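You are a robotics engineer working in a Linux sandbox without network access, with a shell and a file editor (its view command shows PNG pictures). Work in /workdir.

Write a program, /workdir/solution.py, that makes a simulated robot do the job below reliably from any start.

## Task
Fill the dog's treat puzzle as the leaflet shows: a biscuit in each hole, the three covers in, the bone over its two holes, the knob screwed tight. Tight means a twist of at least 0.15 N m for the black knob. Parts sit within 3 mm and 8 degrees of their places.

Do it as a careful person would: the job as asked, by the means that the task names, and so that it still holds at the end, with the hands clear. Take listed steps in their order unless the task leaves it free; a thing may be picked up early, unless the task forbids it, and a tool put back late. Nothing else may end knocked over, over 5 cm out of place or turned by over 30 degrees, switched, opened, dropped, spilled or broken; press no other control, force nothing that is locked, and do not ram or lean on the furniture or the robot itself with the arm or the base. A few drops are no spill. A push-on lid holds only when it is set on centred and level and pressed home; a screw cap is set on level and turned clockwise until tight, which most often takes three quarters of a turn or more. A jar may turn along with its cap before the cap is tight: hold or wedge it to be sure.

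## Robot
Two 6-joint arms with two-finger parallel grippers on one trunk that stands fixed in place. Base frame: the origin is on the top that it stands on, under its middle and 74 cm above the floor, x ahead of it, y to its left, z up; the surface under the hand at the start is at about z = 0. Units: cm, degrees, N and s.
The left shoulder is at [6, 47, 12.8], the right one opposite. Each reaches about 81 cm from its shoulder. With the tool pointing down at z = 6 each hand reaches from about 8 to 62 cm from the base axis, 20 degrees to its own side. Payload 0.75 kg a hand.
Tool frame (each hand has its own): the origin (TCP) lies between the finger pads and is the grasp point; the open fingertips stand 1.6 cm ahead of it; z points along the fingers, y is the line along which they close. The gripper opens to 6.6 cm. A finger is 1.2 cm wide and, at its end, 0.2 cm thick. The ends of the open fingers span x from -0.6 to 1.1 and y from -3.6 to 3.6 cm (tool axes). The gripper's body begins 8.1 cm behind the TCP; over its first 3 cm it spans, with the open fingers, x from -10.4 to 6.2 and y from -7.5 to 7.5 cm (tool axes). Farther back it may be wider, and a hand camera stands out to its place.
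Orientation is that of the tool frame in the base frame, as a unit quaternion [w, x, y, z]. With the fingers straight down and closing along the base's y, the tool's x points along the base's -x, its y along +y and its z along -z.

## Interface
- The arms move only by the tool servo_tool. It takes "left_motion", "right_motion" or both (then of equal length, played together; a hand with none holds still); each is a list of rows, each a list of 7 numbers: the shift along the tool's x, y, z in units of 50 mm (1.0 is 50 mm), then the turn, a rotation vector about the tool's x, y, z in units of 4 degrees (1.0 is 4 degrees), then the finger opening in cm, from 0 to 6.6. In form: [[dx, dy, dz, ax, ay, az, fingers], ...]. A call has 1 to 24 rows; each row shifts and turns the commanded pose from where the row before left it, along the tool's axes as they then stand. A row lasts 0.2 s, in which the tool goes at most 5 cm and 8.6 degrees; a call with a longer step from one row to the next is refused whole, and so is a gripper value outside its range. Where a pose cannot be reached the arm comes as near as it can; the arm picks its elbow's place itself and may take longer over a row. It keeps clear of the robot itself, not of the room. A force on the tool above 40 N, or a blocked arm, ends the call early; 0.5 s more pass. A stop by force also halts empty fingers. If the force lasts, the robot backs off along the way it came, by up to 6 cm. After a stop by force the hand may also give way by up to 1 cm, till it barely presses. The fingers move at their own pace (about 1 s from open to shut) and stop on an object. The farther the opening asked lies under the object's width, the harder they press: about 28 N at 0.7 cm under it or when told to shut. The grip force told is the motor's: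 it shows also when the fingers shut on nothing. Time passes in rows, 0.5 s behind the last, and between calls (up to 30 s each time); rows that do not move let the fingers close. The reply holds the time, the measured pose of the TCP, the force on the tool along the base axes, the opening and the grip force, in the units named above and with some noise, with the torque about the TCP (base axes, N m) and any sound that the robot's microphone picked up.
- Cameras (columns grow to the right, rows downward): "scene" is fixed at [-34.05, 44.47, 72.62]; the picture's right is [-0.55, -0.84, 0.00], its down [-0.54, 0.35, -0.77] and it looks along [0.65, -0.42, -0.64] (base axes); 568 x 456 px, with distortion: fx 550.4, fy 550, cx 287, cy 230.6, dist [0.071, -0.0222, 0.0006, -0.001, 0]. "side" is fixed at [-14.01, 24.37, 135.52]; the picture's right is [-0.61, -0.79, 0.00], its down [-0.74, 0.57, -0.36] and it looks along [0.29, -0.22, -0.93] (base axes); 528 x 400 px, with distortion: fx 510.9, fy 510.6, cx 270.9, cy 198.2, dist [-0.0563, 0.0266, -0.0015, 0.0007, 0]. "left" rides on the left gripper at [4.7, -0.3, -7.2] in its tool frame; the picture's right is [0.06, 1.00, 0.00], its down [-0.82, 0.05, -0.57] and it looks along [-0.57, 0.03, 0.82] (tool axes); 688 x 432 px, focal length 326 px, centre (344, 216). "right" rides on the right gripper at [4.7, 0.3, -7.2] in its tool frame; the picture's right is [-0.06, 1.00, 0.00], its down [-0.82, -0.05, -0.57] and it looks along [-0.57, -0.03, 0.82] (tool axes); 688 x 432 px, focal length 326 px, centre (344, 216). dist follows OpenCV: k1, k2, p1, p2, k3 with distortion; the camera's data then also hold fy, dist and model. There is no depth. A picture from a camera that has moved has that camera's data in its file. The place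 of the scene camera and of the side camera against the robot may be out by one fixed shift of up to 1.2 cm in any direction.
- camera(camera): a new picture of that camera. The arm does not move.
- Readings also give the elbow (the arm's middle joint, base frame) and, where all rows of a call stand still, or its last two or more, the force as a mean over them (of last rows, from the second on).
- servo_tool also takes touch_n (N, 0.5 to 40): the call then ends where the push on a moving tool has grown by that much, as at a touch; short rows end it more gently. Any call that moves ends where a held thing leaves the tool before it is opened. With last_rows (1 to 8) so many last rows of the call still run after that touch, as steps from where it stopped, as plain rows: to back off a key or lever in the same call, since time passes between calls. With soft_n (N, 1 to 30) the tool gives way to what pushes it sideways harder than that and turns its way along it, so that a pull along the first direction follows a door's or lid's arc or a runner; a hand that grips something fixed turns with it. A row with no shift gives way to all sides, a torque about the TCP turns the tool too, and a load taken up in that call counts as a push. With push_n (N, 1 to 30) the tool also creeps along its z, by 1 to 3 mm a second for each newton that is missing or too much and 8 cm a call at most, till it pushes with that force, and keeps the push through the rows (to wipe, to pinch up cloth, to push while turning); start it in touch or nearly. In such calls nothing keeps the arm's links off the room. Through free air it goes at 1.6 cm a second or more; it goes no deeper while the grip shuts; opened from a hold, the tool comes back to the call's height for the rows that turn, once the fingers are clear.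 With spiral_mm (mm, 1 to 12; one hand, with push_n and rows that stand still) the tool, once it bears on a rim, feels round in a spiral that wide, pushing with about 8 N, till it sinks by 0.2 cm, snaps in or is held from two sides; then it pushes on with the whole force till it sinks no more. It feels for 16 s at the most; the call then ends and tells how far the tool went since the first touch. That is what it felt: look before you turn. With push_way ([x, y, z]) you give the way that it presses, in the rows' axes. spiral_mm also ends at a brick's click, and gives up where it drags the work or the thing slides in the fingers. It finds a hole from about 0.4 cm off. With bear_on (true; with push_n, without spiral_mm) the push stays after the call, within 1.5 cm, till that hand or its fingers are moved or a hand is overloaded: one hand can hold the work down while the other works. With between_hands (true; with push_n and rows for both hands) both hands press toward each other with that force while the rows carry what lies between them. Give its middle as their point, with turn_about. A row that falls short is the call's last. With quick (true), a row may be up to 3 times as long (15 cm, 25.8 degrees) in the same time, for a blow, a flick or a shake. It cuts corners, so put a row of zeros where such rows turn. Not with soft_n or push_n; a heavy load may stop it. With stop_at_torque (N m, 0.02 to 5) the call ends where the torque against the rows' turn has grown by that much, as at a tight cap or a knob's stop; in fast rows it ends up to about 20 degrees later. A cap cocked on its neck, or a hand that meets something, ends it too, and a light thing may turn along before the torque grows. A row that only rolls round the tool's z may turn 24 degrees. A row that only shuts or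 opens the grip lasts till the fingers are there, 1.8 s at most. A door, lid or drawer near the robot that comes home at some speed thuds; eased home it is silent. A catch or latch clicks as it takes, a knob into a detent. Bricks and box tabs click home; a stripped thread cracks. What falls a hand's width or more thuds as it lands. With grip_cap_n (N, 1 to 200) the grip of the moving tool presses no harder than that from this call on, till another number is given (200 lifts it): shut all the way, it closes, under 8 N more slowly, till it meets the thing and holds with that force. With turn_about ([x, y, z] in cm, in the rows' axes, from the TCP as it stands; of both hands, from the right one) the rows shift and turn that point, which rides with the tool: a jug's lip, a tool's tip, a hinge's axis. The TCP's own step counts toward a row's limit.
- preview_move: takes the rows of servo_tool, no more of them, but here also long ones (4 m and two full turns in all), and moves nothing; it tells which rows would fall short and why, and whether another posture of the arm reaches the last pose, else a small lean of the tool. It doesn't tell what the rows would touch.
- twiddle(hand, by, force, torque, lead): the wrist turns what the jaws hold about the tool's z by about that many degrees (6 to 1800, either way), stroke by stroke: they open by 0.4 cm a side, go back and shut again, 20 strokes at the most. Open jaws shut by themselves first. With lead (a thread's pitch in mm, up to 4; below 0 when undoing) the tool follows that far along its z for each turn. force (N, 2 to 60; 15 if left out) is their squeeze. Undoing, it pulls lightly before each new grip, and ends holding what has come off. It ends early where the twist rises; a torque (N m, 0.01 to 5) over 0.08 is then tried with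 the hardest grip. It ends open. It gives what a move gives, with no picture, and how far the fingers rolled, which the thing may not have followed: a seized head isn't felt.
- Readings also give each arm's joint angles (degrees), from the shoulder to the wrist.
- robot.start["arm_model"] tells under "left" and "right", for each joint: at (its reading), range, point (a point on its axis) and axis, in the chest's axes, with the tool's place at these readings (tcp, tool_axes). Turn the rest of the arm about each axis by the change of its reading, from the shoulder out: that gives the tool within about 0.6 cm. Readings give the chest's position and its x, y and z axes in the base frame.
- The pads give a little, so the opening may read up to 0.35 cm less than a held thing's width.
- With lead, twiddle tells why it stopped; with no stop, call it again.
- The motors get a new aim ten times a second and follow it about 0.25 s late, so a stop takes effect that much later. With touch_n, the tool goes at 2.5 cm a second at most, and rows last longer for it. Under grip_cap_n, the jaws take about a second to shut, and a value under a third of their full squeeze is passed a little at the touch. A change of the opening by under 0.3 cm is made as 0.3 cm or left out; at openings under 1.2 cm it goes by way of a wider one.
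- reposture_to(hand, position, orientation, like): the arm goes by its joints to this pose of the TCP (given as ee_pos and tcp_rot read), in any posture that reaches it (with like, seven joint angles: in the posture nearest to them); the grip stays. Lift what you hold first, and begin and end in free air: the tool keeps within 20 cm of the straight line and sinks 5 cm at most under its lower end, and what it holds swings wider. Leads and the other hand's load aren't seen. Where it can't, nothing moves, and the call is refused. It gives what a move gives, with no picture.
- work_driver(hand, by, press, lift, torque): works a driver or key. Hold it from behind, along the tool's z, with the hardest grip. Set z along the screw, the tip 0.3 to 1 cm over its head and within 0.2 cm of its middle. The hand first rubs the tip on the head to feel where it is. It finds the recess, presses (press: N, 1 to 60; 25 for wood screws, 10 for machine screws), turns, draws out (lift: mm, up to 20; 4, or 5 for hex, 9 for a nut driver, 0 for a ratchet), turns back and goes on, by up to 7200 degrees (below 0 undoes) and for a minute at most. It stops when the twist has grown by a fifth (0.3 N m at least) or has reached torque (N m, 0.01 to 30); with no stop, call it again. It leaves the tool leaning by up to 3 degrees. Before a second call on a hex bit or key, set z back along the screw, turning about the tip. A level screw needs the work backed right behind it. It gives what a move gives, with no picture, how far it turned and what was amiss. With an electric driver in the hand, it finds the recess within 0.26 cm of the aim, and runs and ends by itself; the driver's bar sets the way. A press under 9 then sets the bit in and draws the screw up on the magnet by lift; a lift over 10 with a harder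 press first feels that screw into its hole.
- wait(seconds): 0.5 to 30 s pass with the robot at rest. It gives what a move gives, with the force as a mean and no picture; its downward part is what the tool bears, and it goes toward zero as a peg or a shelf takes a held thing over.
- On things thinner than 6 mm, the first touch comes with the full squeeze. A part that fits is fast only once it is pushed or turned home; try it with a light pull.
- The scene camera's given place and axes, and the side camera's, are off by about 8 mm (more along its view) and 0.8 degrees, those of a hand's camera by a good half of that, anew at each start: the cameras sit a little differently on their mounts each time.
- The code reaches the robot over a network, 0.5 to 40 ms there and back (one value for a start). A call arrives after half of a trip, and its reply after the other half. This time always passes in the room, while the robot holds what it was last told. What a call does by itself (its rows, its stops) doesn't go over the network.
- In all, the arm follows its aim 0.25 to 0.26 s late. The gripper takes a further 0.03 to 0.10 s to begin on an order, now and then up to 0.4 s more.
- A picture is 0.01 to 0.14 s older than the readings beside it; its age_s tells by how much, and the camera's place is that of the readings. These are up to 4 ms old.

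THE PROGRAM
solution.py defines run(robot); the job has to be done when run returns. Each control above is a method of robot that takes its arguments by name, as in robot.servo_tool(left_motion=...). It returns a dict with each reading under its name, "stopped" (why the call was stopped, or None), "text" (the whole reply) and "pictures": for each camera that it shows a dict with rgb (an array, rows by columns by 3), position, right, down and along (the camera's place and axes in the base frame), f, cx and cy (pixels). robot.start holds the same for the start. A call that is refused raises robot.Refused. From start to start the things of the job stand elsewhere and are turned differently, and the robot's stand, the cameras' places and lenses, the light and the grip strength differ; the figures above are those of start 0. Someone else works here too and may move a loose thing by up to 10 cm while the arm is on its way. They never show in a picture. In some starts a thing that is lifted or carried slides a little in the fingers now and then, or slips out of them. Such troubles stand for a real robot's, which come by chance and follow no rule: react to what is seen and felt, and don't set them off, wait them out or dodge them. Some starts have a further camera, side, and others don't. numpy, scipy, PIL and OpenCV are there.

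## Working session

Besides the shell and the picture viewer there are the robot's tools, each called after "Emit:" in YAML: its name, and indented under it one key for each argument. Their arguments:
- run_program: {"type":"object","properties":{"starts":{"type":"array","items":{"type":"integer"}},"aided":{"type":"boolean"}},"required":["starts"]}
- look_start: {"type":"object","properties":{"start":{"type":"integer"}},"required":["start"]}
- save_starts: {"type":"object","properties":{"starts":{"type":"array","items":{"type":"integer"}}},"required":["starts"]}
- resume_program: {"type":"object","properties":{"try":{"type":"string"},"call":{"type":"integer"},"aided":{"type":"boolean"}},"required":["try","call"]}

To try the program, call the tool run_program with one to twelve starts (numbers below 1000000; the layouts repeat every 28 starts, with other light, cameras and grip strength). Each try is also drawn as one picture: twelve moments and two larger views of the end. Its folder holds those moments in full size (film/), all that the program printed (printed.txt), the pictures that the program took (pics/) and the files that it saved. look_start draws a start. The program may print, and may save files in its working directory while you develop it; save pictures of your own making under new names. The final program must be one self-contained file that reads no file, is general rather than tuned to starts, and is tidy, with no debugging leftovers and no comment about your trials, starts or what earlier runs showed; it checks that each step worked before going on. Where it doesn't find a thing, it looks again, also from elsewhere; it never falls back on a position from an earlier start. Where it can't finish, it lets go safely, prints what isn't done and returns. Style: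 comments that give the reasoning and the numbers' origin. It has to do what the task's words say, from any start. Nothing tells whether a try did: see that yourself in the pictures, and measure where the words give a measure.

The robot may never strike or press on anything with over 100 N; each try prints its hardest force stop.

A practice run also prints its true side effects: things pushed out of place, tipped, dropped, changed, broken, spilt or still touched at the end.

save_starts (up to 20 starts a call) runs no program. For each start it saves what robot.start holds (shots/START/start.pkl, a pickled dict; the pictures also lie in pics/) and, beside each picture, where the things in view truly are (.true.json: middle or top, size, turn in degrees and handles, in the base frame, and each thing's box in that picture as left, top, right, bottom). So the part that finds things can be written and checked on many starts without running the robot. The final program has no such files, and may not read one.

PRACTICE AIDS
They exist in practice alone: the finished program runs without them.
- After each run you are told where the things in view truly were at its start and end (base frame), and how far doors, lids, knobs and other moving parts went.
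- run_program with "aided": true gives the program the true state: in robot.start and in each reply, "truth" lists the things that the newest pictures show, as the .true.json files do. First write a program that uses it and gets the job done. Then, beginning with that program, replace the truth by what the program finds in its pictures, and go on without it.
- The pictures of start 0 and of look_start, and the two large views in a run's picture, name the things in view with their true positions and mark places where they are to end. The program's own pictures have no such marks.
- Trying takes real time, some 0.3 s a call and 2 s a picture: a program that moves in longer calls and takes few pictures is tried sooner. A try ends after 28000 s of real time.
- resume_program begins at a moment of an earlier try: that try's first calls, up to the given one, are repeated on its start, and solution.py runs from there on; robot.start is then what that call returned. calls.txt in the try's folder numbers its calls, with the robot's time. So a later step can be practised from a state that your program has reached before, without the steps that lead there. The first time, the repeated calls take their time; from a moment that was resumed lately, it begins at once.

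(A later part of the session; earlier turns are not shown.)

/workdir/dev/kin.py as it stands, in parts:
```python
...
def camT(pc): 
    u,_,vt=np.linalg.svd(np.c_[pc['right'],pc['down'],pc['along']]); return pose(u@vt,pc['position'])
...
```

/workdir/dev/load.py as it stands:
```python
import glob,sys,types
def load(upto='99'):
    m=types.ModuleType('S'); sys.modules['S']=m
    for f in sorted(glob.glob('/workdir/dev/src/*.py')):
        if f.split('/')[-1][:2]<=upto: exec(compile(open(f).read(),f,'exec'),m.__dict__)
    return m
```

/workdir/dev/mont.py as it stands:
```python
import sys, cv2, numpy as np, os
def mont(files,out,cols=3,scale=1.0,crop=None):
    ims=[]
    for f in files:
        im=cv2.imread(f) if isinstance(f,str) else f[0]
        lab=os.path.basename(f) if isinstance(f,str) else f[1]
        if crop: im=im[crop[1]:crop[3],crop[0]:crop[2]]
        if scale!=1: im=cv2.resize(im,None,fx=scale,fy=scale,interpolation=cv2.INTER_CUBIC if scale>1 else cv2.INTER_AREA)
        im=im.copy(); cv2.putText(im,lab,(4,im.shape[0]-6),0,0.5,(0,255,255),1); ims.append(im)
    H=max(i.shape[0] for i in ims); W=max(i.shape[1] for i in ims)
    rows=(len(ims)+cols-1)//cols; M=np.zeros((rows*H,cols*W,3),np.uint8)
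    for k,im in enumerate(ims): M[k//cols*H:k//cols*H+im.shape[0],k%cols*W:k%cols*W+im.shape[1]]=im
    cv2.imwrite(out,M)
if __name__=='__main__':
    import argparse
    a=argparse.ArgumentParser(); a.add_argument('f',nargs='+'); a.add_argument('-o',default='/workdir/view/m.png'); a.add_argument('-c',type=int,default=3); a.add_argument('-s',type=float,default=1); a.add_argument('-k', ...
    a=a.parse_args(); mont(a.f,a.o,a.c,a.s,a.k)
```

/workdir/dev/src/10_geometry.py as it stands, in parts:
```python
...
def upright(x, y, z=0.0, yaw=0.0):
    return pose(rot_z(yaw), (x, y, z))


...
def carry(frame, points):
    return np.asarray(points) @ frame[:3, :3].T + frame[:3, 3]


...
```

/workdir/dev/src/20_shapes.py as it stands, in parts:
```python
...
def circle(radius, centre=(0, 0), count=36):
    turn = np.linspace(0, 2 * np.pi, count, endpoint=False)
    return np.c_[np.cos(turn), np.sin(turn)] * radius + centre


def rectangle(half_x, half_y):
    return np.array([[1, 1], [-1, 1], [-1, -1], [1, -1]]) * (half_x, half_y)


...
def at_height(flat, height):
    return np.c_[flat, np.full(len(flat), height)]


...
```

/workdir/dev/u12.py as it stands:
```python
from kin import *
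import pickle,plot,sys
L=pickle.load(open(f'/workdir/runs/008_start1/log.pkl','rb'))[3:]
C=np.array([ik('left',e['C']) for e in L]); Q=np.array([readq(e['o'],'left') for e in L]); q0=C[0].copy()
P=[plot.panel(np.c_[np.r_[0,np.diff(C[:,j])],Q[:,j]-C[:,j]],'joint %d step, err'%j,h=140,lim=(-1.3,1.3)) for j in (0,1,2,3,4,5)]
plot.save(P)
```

Emit:
run_program:
  starts: [1]
  aided: true

```text
start 1: the program ran to its end; ended at 236 s after 268 calls; force stops 0; side effects: none; picture: runs/008_start1/film.png
truly, at the start (base frame, cm): treat puzzle board middle [20.2, 2.6, 3.2], turned -96.0 degrees; round dog biscuit middle [29.5, 30.2, 0.8], turned 17.0 degrees; round dog biscuit middle [28.6, 39.9, 0.8], turned 0.0 degrees; round dog biscuit middle [18.4, 42.2, 0.8], turned 154.0 degrees; round dog biscuit middle [16.8, 28.7, 0.8], turned 98.0 degrees; round dog biscuit middle [32.6, 45.5, 0.8], turned -79.0 degrees; round cover middle [42.8, -15.6, 1.7], turned -157.0 degrees; square cover middle [27.7, -22.0, 1.7], turned 19.0 degrees; triangle cover middle [21.7, -34.0, 1.7], turned -177.0 degrees; wooden bone middle [57.6, 33.1, 0.8], turned 169.0 degrees; black knob middle [37.0, 9.3, 1.1], turned 130.0 degrees; leaflet middle [61.3, -0.2, 13.3], turned -96.0 degrees
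truly, at the end (base frame, cm): treat puzzle board middle [20.2, 2.6, 3.2], turned -96.0 degrees; round dog biscuit middle [29.5, 30.2, 0.8], turned 17.0 degrees; round dog biscuit middle [28.6, 39.9, 0.8], turned 0.0 degrees; round dog biscuit middle [18.4, 42.2, 0.8], turned 154.0 degrees; round dog biscuit middle [16.8, 28.7, 0.8], turned 98.0 degrees; round dog biscuit middle [32.6, 45.5, 0.8], turned -79.0 degrees; round cover middle [42.8, -15.6, 1.7], turned -157.0 degrees; square cover middle [27.7, -22.0, 1.7], turned 19.0 degrees; triangle cover middle [21.7, -34.0, 1.7], turned -177.0 degrees; wooden bone middle [57.6, 33.1, 0.8], turned 169.0 degrees; black knob middle [37.0, 9.3, 1.1], turned 130.0 degrees; leaflet middle [61.3, -0.2, 13.3], turned -96.0 degrees
```

```bash
cd /workdir/dev; python u12.py
```

```text
(no output)
```

View /workdir/view/m1.png

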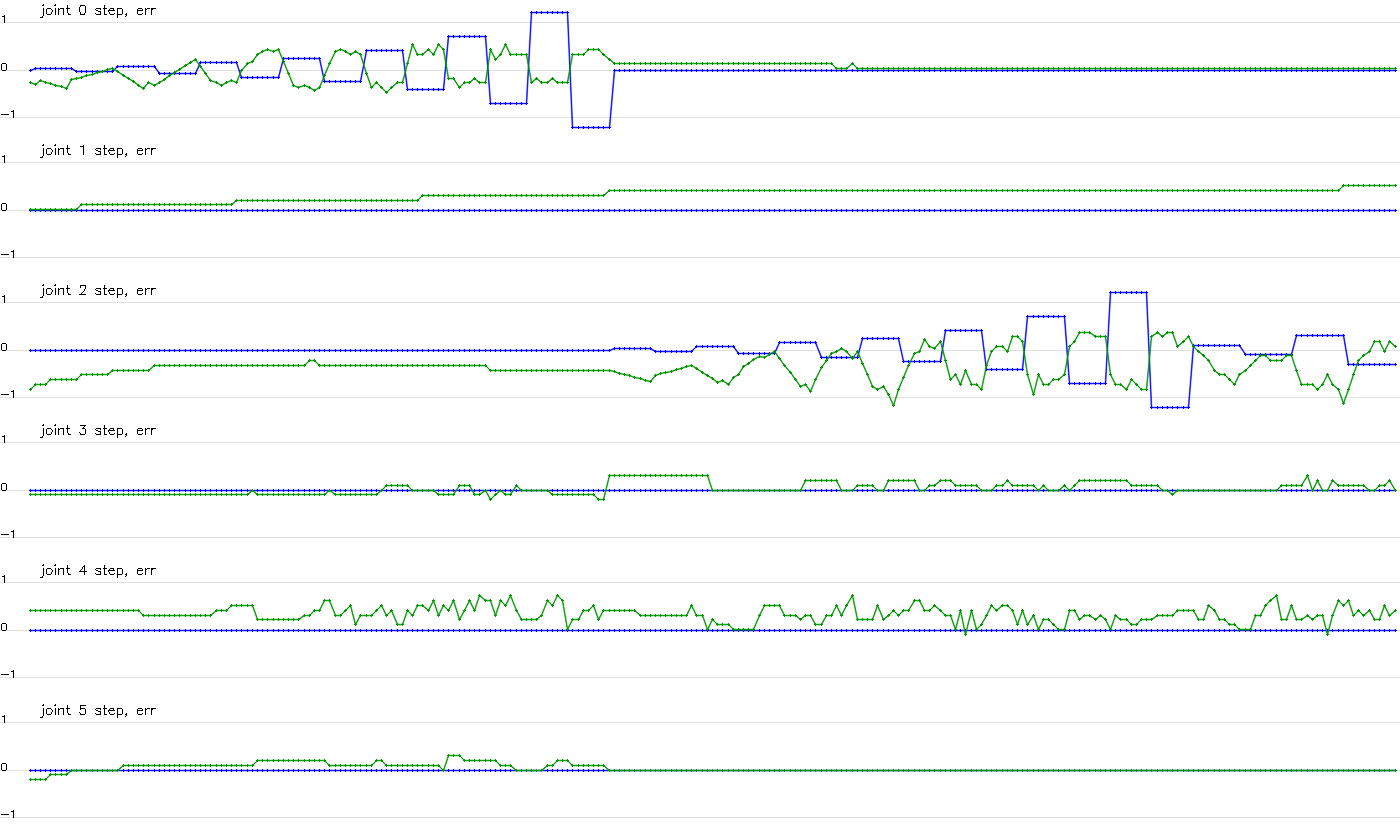

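```bash
cd /workdir/dev
cat > u14.py <<'E'
from load import load; S=load(); from S import *; from dbg import *
import pickle,kin,json
from mont import mont
ims=[]
for s in (0,3,5,8,11,17):
    o=pickle.load(open(f'/workdir/shots/{s}/start.pkl','rb')); pc=o['pictures']['scene']; im=pc['rgb'][...,::-1].copy(); T=inv(kin.camT(pc))
    K=np.array([[pc['f'],0,pc['cx']],[0,pc['fy'],pc['cy']],[0,0,1]])
    def line(P,c=(0,255,255),closed=True): uv=cv2.projectPoints(carry(T,P),np.zeros(3),np.zeros(3),K,np.array(pc['dist']))[0]; cv2.polylines(im,[uv.astype(np.int32)],closed,c,1)
    for z in (0,4): line(at_height(circle(6),z))
    for z in (10,20,30,40): line(at_height(circle(3,(-.4*(z-8),0)),z),(255,0,255))
    for y in (47,-47):
        for z in (0,12): line(at_height(rectangle(5,5)+(6,y),z))
    t=[t for t in json.load(open(f'/workdir/shots/{s}/pics/000_scene.true.json'))['things'] if t['name']=='leaflet'] if isinstance(json.load(open(f'/workdir/shots/{s}/pics/000_scene.true.json')),dict) else [t for t in json.load(open(f'/workdir/shots/{s}/pics/000_scene.true.json')) if t['name']=='leaflet']
    if t:
        P=upright(*t[0]['centre'][:2],0,t[0]['yaw']); line(carry(P,[[-21,-9.65,0],[21,-9.65,0],[21,3.8,26.5],[-21,3.8,26.5]]),(0,0,255))
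    ims.append((im,str(s)))
mont(ims,'/workdir/view/m1.png',3,scale=.9)
E
python u14.py
```

```text
(no output)
```

View /workdir/view/m1.png

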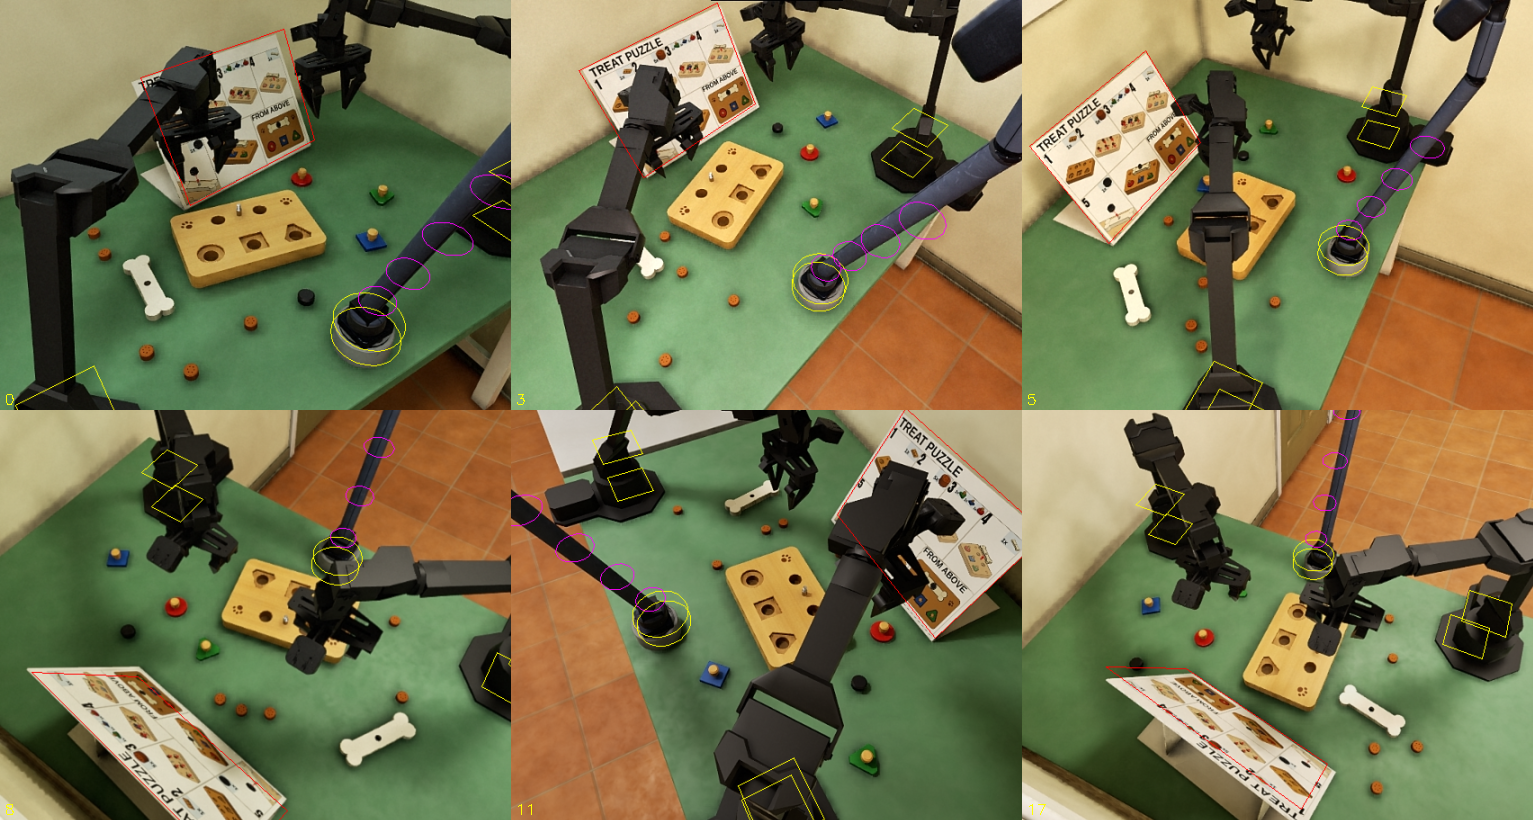

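```bash
cd /workdir/dev; cat > u15.py <<'E'
from load import load; S=load(); from S import *; from dbg import *
import pickle,kin,json
from mont import mont
ims=[]; X,Y=np.meshgrid(np.arange(100,-30,-.5),np.arange(100,-100,-.5),indexing='ij'); P=np.c_[X.ravel(),Y.ravel(),0*X.ravel()]
def truth(s):
    j=json.load(open(f'/workdir/shots/{s}/pics/000_scene.true.json')); return j['things'] if isinstance(j,dict) else j
for s in range(28):
    o=pickle.load(open(f'/workdir/shots/{s}/start.pkl','rb')); pc=o['pictures'].get('side') or o['pictures']['scene']; T=inv(kin.camT(pc))
    K=np.array([[pc['f'],0,pc['cx']],[0,pc['fy'],pc['cy']],[0,0,1]]); Q=carry(T,P)
    uv=cv2.projectPoints(Q,np.zeros(3),np.zeros(3),K,np.array(pc['dist']))[0].reshape(*X.shape,2); uv[(norm(Q[:,:2],axis=1)>Q[:,2]*.9).reshape(X.shape)]=-9
    im=cv2.remap(pc['rgb'][...,::-1].copy(),uv.astype(np.float32),None,1)
    for y in (-60,0,60): cv2.line(im,(200-2*y,0),(200-2*y,260),(255,255,0))
    for x in (0,70): cv2.line(im,(0,200-2*x),(400,200-2*x),(255,255,0))
    if 'side' in o['pictures']: ims.append((im,str(s)))
print(len(ims)); mont(ims[:16],'/workdir/view/m1.png',4,scale=.9)
E
python u15.py
```

```text
28
```

View /workdir/view/m1.png

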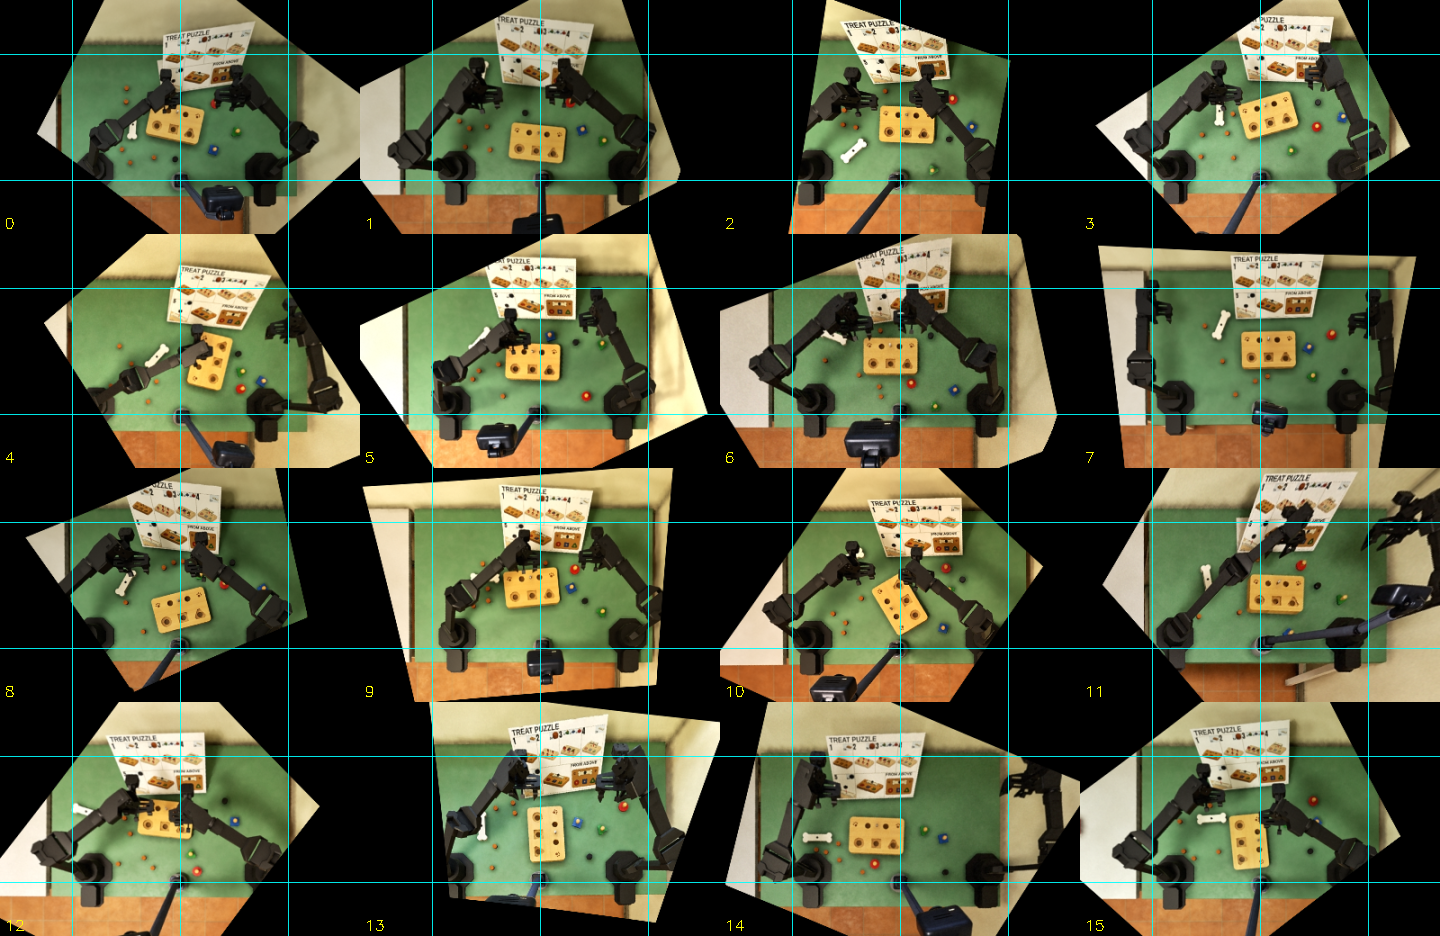

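```bash
cd /workdir/dev; df -h /workdir | tail -1; ls ../runs/006_start0 ../runs/006_start0/pics | head -14; du -sh ../runs/006_start0/pics; cat t6.py | head -40
```

```text
/dev/vda        252G  2.3G   79G   3% /
../runs/006_start0:
calls.txt
film
film.png
log.pkl
out.txt
pics
printed.txt
solution.py

../runs/006_start0/pics:
000_left.json
000_left.png
000_right.json
14M	../runs/006_start0/pics
from vis import *
import pickle
from scipy.optimize import least_squares
from mont import mont
D=[d for d in pickle.load(open('bfit1.pkl','rb')) if d['score']>.8]
XS={}
for s in (0,1,2,10,13,15):
    for h in ('left','right'):
        ds=[d for d in D if d['s']==s and d['h']==h]
        X0=inv(ds[0]['M'])@ds[0]['cam']; X0=nudge(X0,np.median([between(X0,inv(d['M'])@d['cam']) for d in ds],0))
        qs=[ik(h,d['cam']@inv(X0)) for d in ds]
        def res(x,raw=False):
            B=ds[0]['B']@pose(rz(x[14]),[x[12],x[13],0]); X=X0@pose(expR(x[9:12]),x[6:9]); r=[]
            for d,q in zip(ds,qs):
                Tt=fk(h,q+x[:6]); Tm=B@inv(d['Tc'])@inv(X); r.append(np.r_[Tm[:3,3]-Tt[:3,3],rotvec(Tm[:3,:3]@Tt[:3,:3].T)])
            r=np.array(r)
            if raw: return r
            return np.r_[(r/[.05,.05,.05,.15,.15,.15]).ravel(),x[:6]/5,x[6:9]/1,x[9:12]/.4,x[12:14]/.04,x[14]/.3]
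        x=least_squares(res,np.zeros(15),loss='cauchy').x; XS[s,h]=(X0,X0@pose(expR(x[9:12]),x[6:9]),x[:6])
        r=res(x,True); bad=np.flatnonzero(abs(r).max(1)>.3)
        if len(bad): print(s,h,[(i,ds[i]['tag'],r[i],qs[i]) for i in bad])
        print(s,h,'given',X0[:3,3],'true',XS[s,h][1][:3,3])
pickle.dump(XS,open('XS.pkl','wb'))
def lines(p,g):
    A=np.array([p[0],g/2+p[1],p[2]]); B=np.array([p[3],g/2+p[4],p[5]]); E=np.array([p[6],g/2+p[7],-3.]); A2=np.array([p[0],g/2+p[8],p[9]]); O=np.array([p[10],g/2+p[11],-1.5])
    out=[]
    for sg in (1,-1):
        for k,(a,b,n) in enumerate(((O,A2,14),(A,B,8),(B,E,14))):
            t=np.linspace(.12,.88,n)[:,None]; m=np.array([1,sg,1]); out.append(('dark',(a+(b-a)*t)*m,np.tile((b-a)*m*sg,(n,1)),len(out)))
    return out
p=np.array([.6,0,1.6,-.6,0,1.6,-1.5,.1,.2,1.6,1.3,2.0])
pics=[]
for s in (0,1,2,10,13,15):
    for e in pickle.load(open(f'/workdir/runs/005_start{s}/log.pkl','rb')):
        if e['kind']=='pic' and e['tag']=='fingers' and e['last'][e['h']+'_finger_gap']>1.5: pics.append((View(e['o']['pictures'][e['h']],XS[s,e['h']][1].copy()),e['last'][e['h']+'_finger_gap'],(s,e['h'])))
keys=list(XS); roll=np.zeros(12)
for reach in (25,18,12,8,5,3,2,2):
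    ms=[]
    for v,g,key in pics:
        Tc=inv(pose(rz(roll[keys.index(key)]))@v.T); P,n,uv,hit,idx,tag=measure(v,Tc,lines(p,g),reach); ms.append((n[hit],uv[hit],np.array([0,14,22,36,50,58])[tag[hit]]+idx[hit]))
```

```bash
cd /workdir/dev; cp XS.pkl XS_old.pkl; head -22 t6.py | sed 's/\[x\[12\],x\[13\],0\]/[x[12],x[13],.3]/; s/,x\[6:9\]\/1,/,x[6:9]\/1,/; s/^        if len(bad).*//; s/print(s,h,.given.*/print(s,h[0],"dX",x[6:12],"off",x[:6],"rms",np.median(abs(r),0))/' > t6b.py; python t6b.py; sed -i 's/^mont(.*//' t7.py; OMP_NUM_THREADS=1 python t7.py | tail -14
```

```text
0 l dX [-0.13 -0.02 -0.13  0.01  0.12  0.09] off [-0.97  0.13  0.27  2.93 -0.69  0.79] rms [0.01 0.02 0.02 0.01 0.03 0.03]
0 r dX [-0.1  -0.18  0.62 -0.14 -0.29 -0.13] off [-0.38  0.02  0.13  1.06 -0.18  1.55] rms [0.01 0.01 0.02 0.03 0.02 0.02]
1 l dX [ 0.27  0.44 -0.4   0.11  0.68  0.12] off [-0.06 -0.06  0.12  1.4   0.19 -1.48] rms [0.01 0.01 0.01 0.02 0.03 0.02]
1 r dX [-0.23 -0.23  1.96 -0.37  0.23  0.13] off [-0.09 -0.17 -0.09 -0.79  0.93 -1.53] rms [0.01 0.01 0.02 0.01 0.02 0.03]
2 l dX [-0.37 -0.04  1.15  0.32  0.34  0.16] off [-1.08  0.5  -0.13  4.66  0.82 -0.59] rms [0.02 0.02 0.03 0.02 0.03 0.02]
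2 r dX [ 0.35  0.18 -0.36  0.47 -0.23 -0.15] off [ 0.15 -0.12  0.13 -0.37 -0.01 -0.8 ] rms [0.01 0.01 0.01 0.01 0.02 0.01]
10 l dX [-0.03  0.17 -0.66  0.05  0.73  0.11] off [-1.02  0.04 -0.14  1.03 -1.87 -2.64] rms [0.01 0.01 0.01 0.02 0.03 0.01]
10 r dX [ 0.27 -0.24 -0.21 -0.09 -0.36 -0.15] off [-0.13 -0.02 -0.39  2.55 -2.72  2.33] rms [0.02 0.02 0.02 0.04 0.03 0.02]
13 l dX [0.12 0.22 0.19 0.48 0.02 0.01] off [ 1.4   0.11 -0.03 -3.67  0.67 -0.3 ] rms [0.02 0.02 0.03 0.04 0.03 0.03]
13 r dX [ 0.21  0.06  0.19  0.08 -0.05 -0.04] off [-1.   -0.15  0.08  2.84  0.43 -0.33] rms [0.01 0.02 0.01 0.04 0.02 0.02]
15 l dX [ 0.13 -0.24 -0.15  0.06 -0.21 -0.14] off [-0.65  0.41 -0.15  3.86  1.27 -1.04] rms [0.01 0.02 0.01 0.02 0.02 0.02]
15 r dX [-0.12  0.07  0.15  0.19  0.17  0.09] off [ 0.95  0.07 -0.22  0.04 -1.97 -2.91] rms [0.01 0.01 0.01 0.02 0.02 0.01]
2 [ 0.82 -0.01  1.79 -0.17 -1.9   0.48  0.18  1.38  1.41] 0.10323017942825197 2674
2 [ 0.82 -0.01  1.79 -0.17 -1.9   0.48  0.18  1.38  1.41] 0.10440818666712136 2674
[[-0.07 -0.06  0.01 -0.08 -0.02  0.25]
 [-0.05 -0.02 -0.06  0.07 -0.03  0.41]
 [ 0.09  0.08  0.05 -0.28 -0.09  0.13]
 [ 0.    0.06 -0.    0.27 -0.04  0.25]
 [ 0.07  0.08  0.05 -0.1  -0.01 -0.21]
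 [ 0.04  0.05 -0.03  0.12 -0.01 -0.31]
 [-0.07  0.04 -0.08 -0.16 -0.01 -0.  ]
 [-0.05 -0.02 -0.05  0.13  0.12 -0.18]
 [ 0.09  0.06  0.06 -0.16 -0.01 -0.45]
 [ 0.01  0.05  0.05  0.2   0.06  0.36]
 [-0.02  0.11  0.06 -0.15  0.05 -0.22]
 [-0.05  0.06 -0.05  0.15 -0.02 -0.38]]
```

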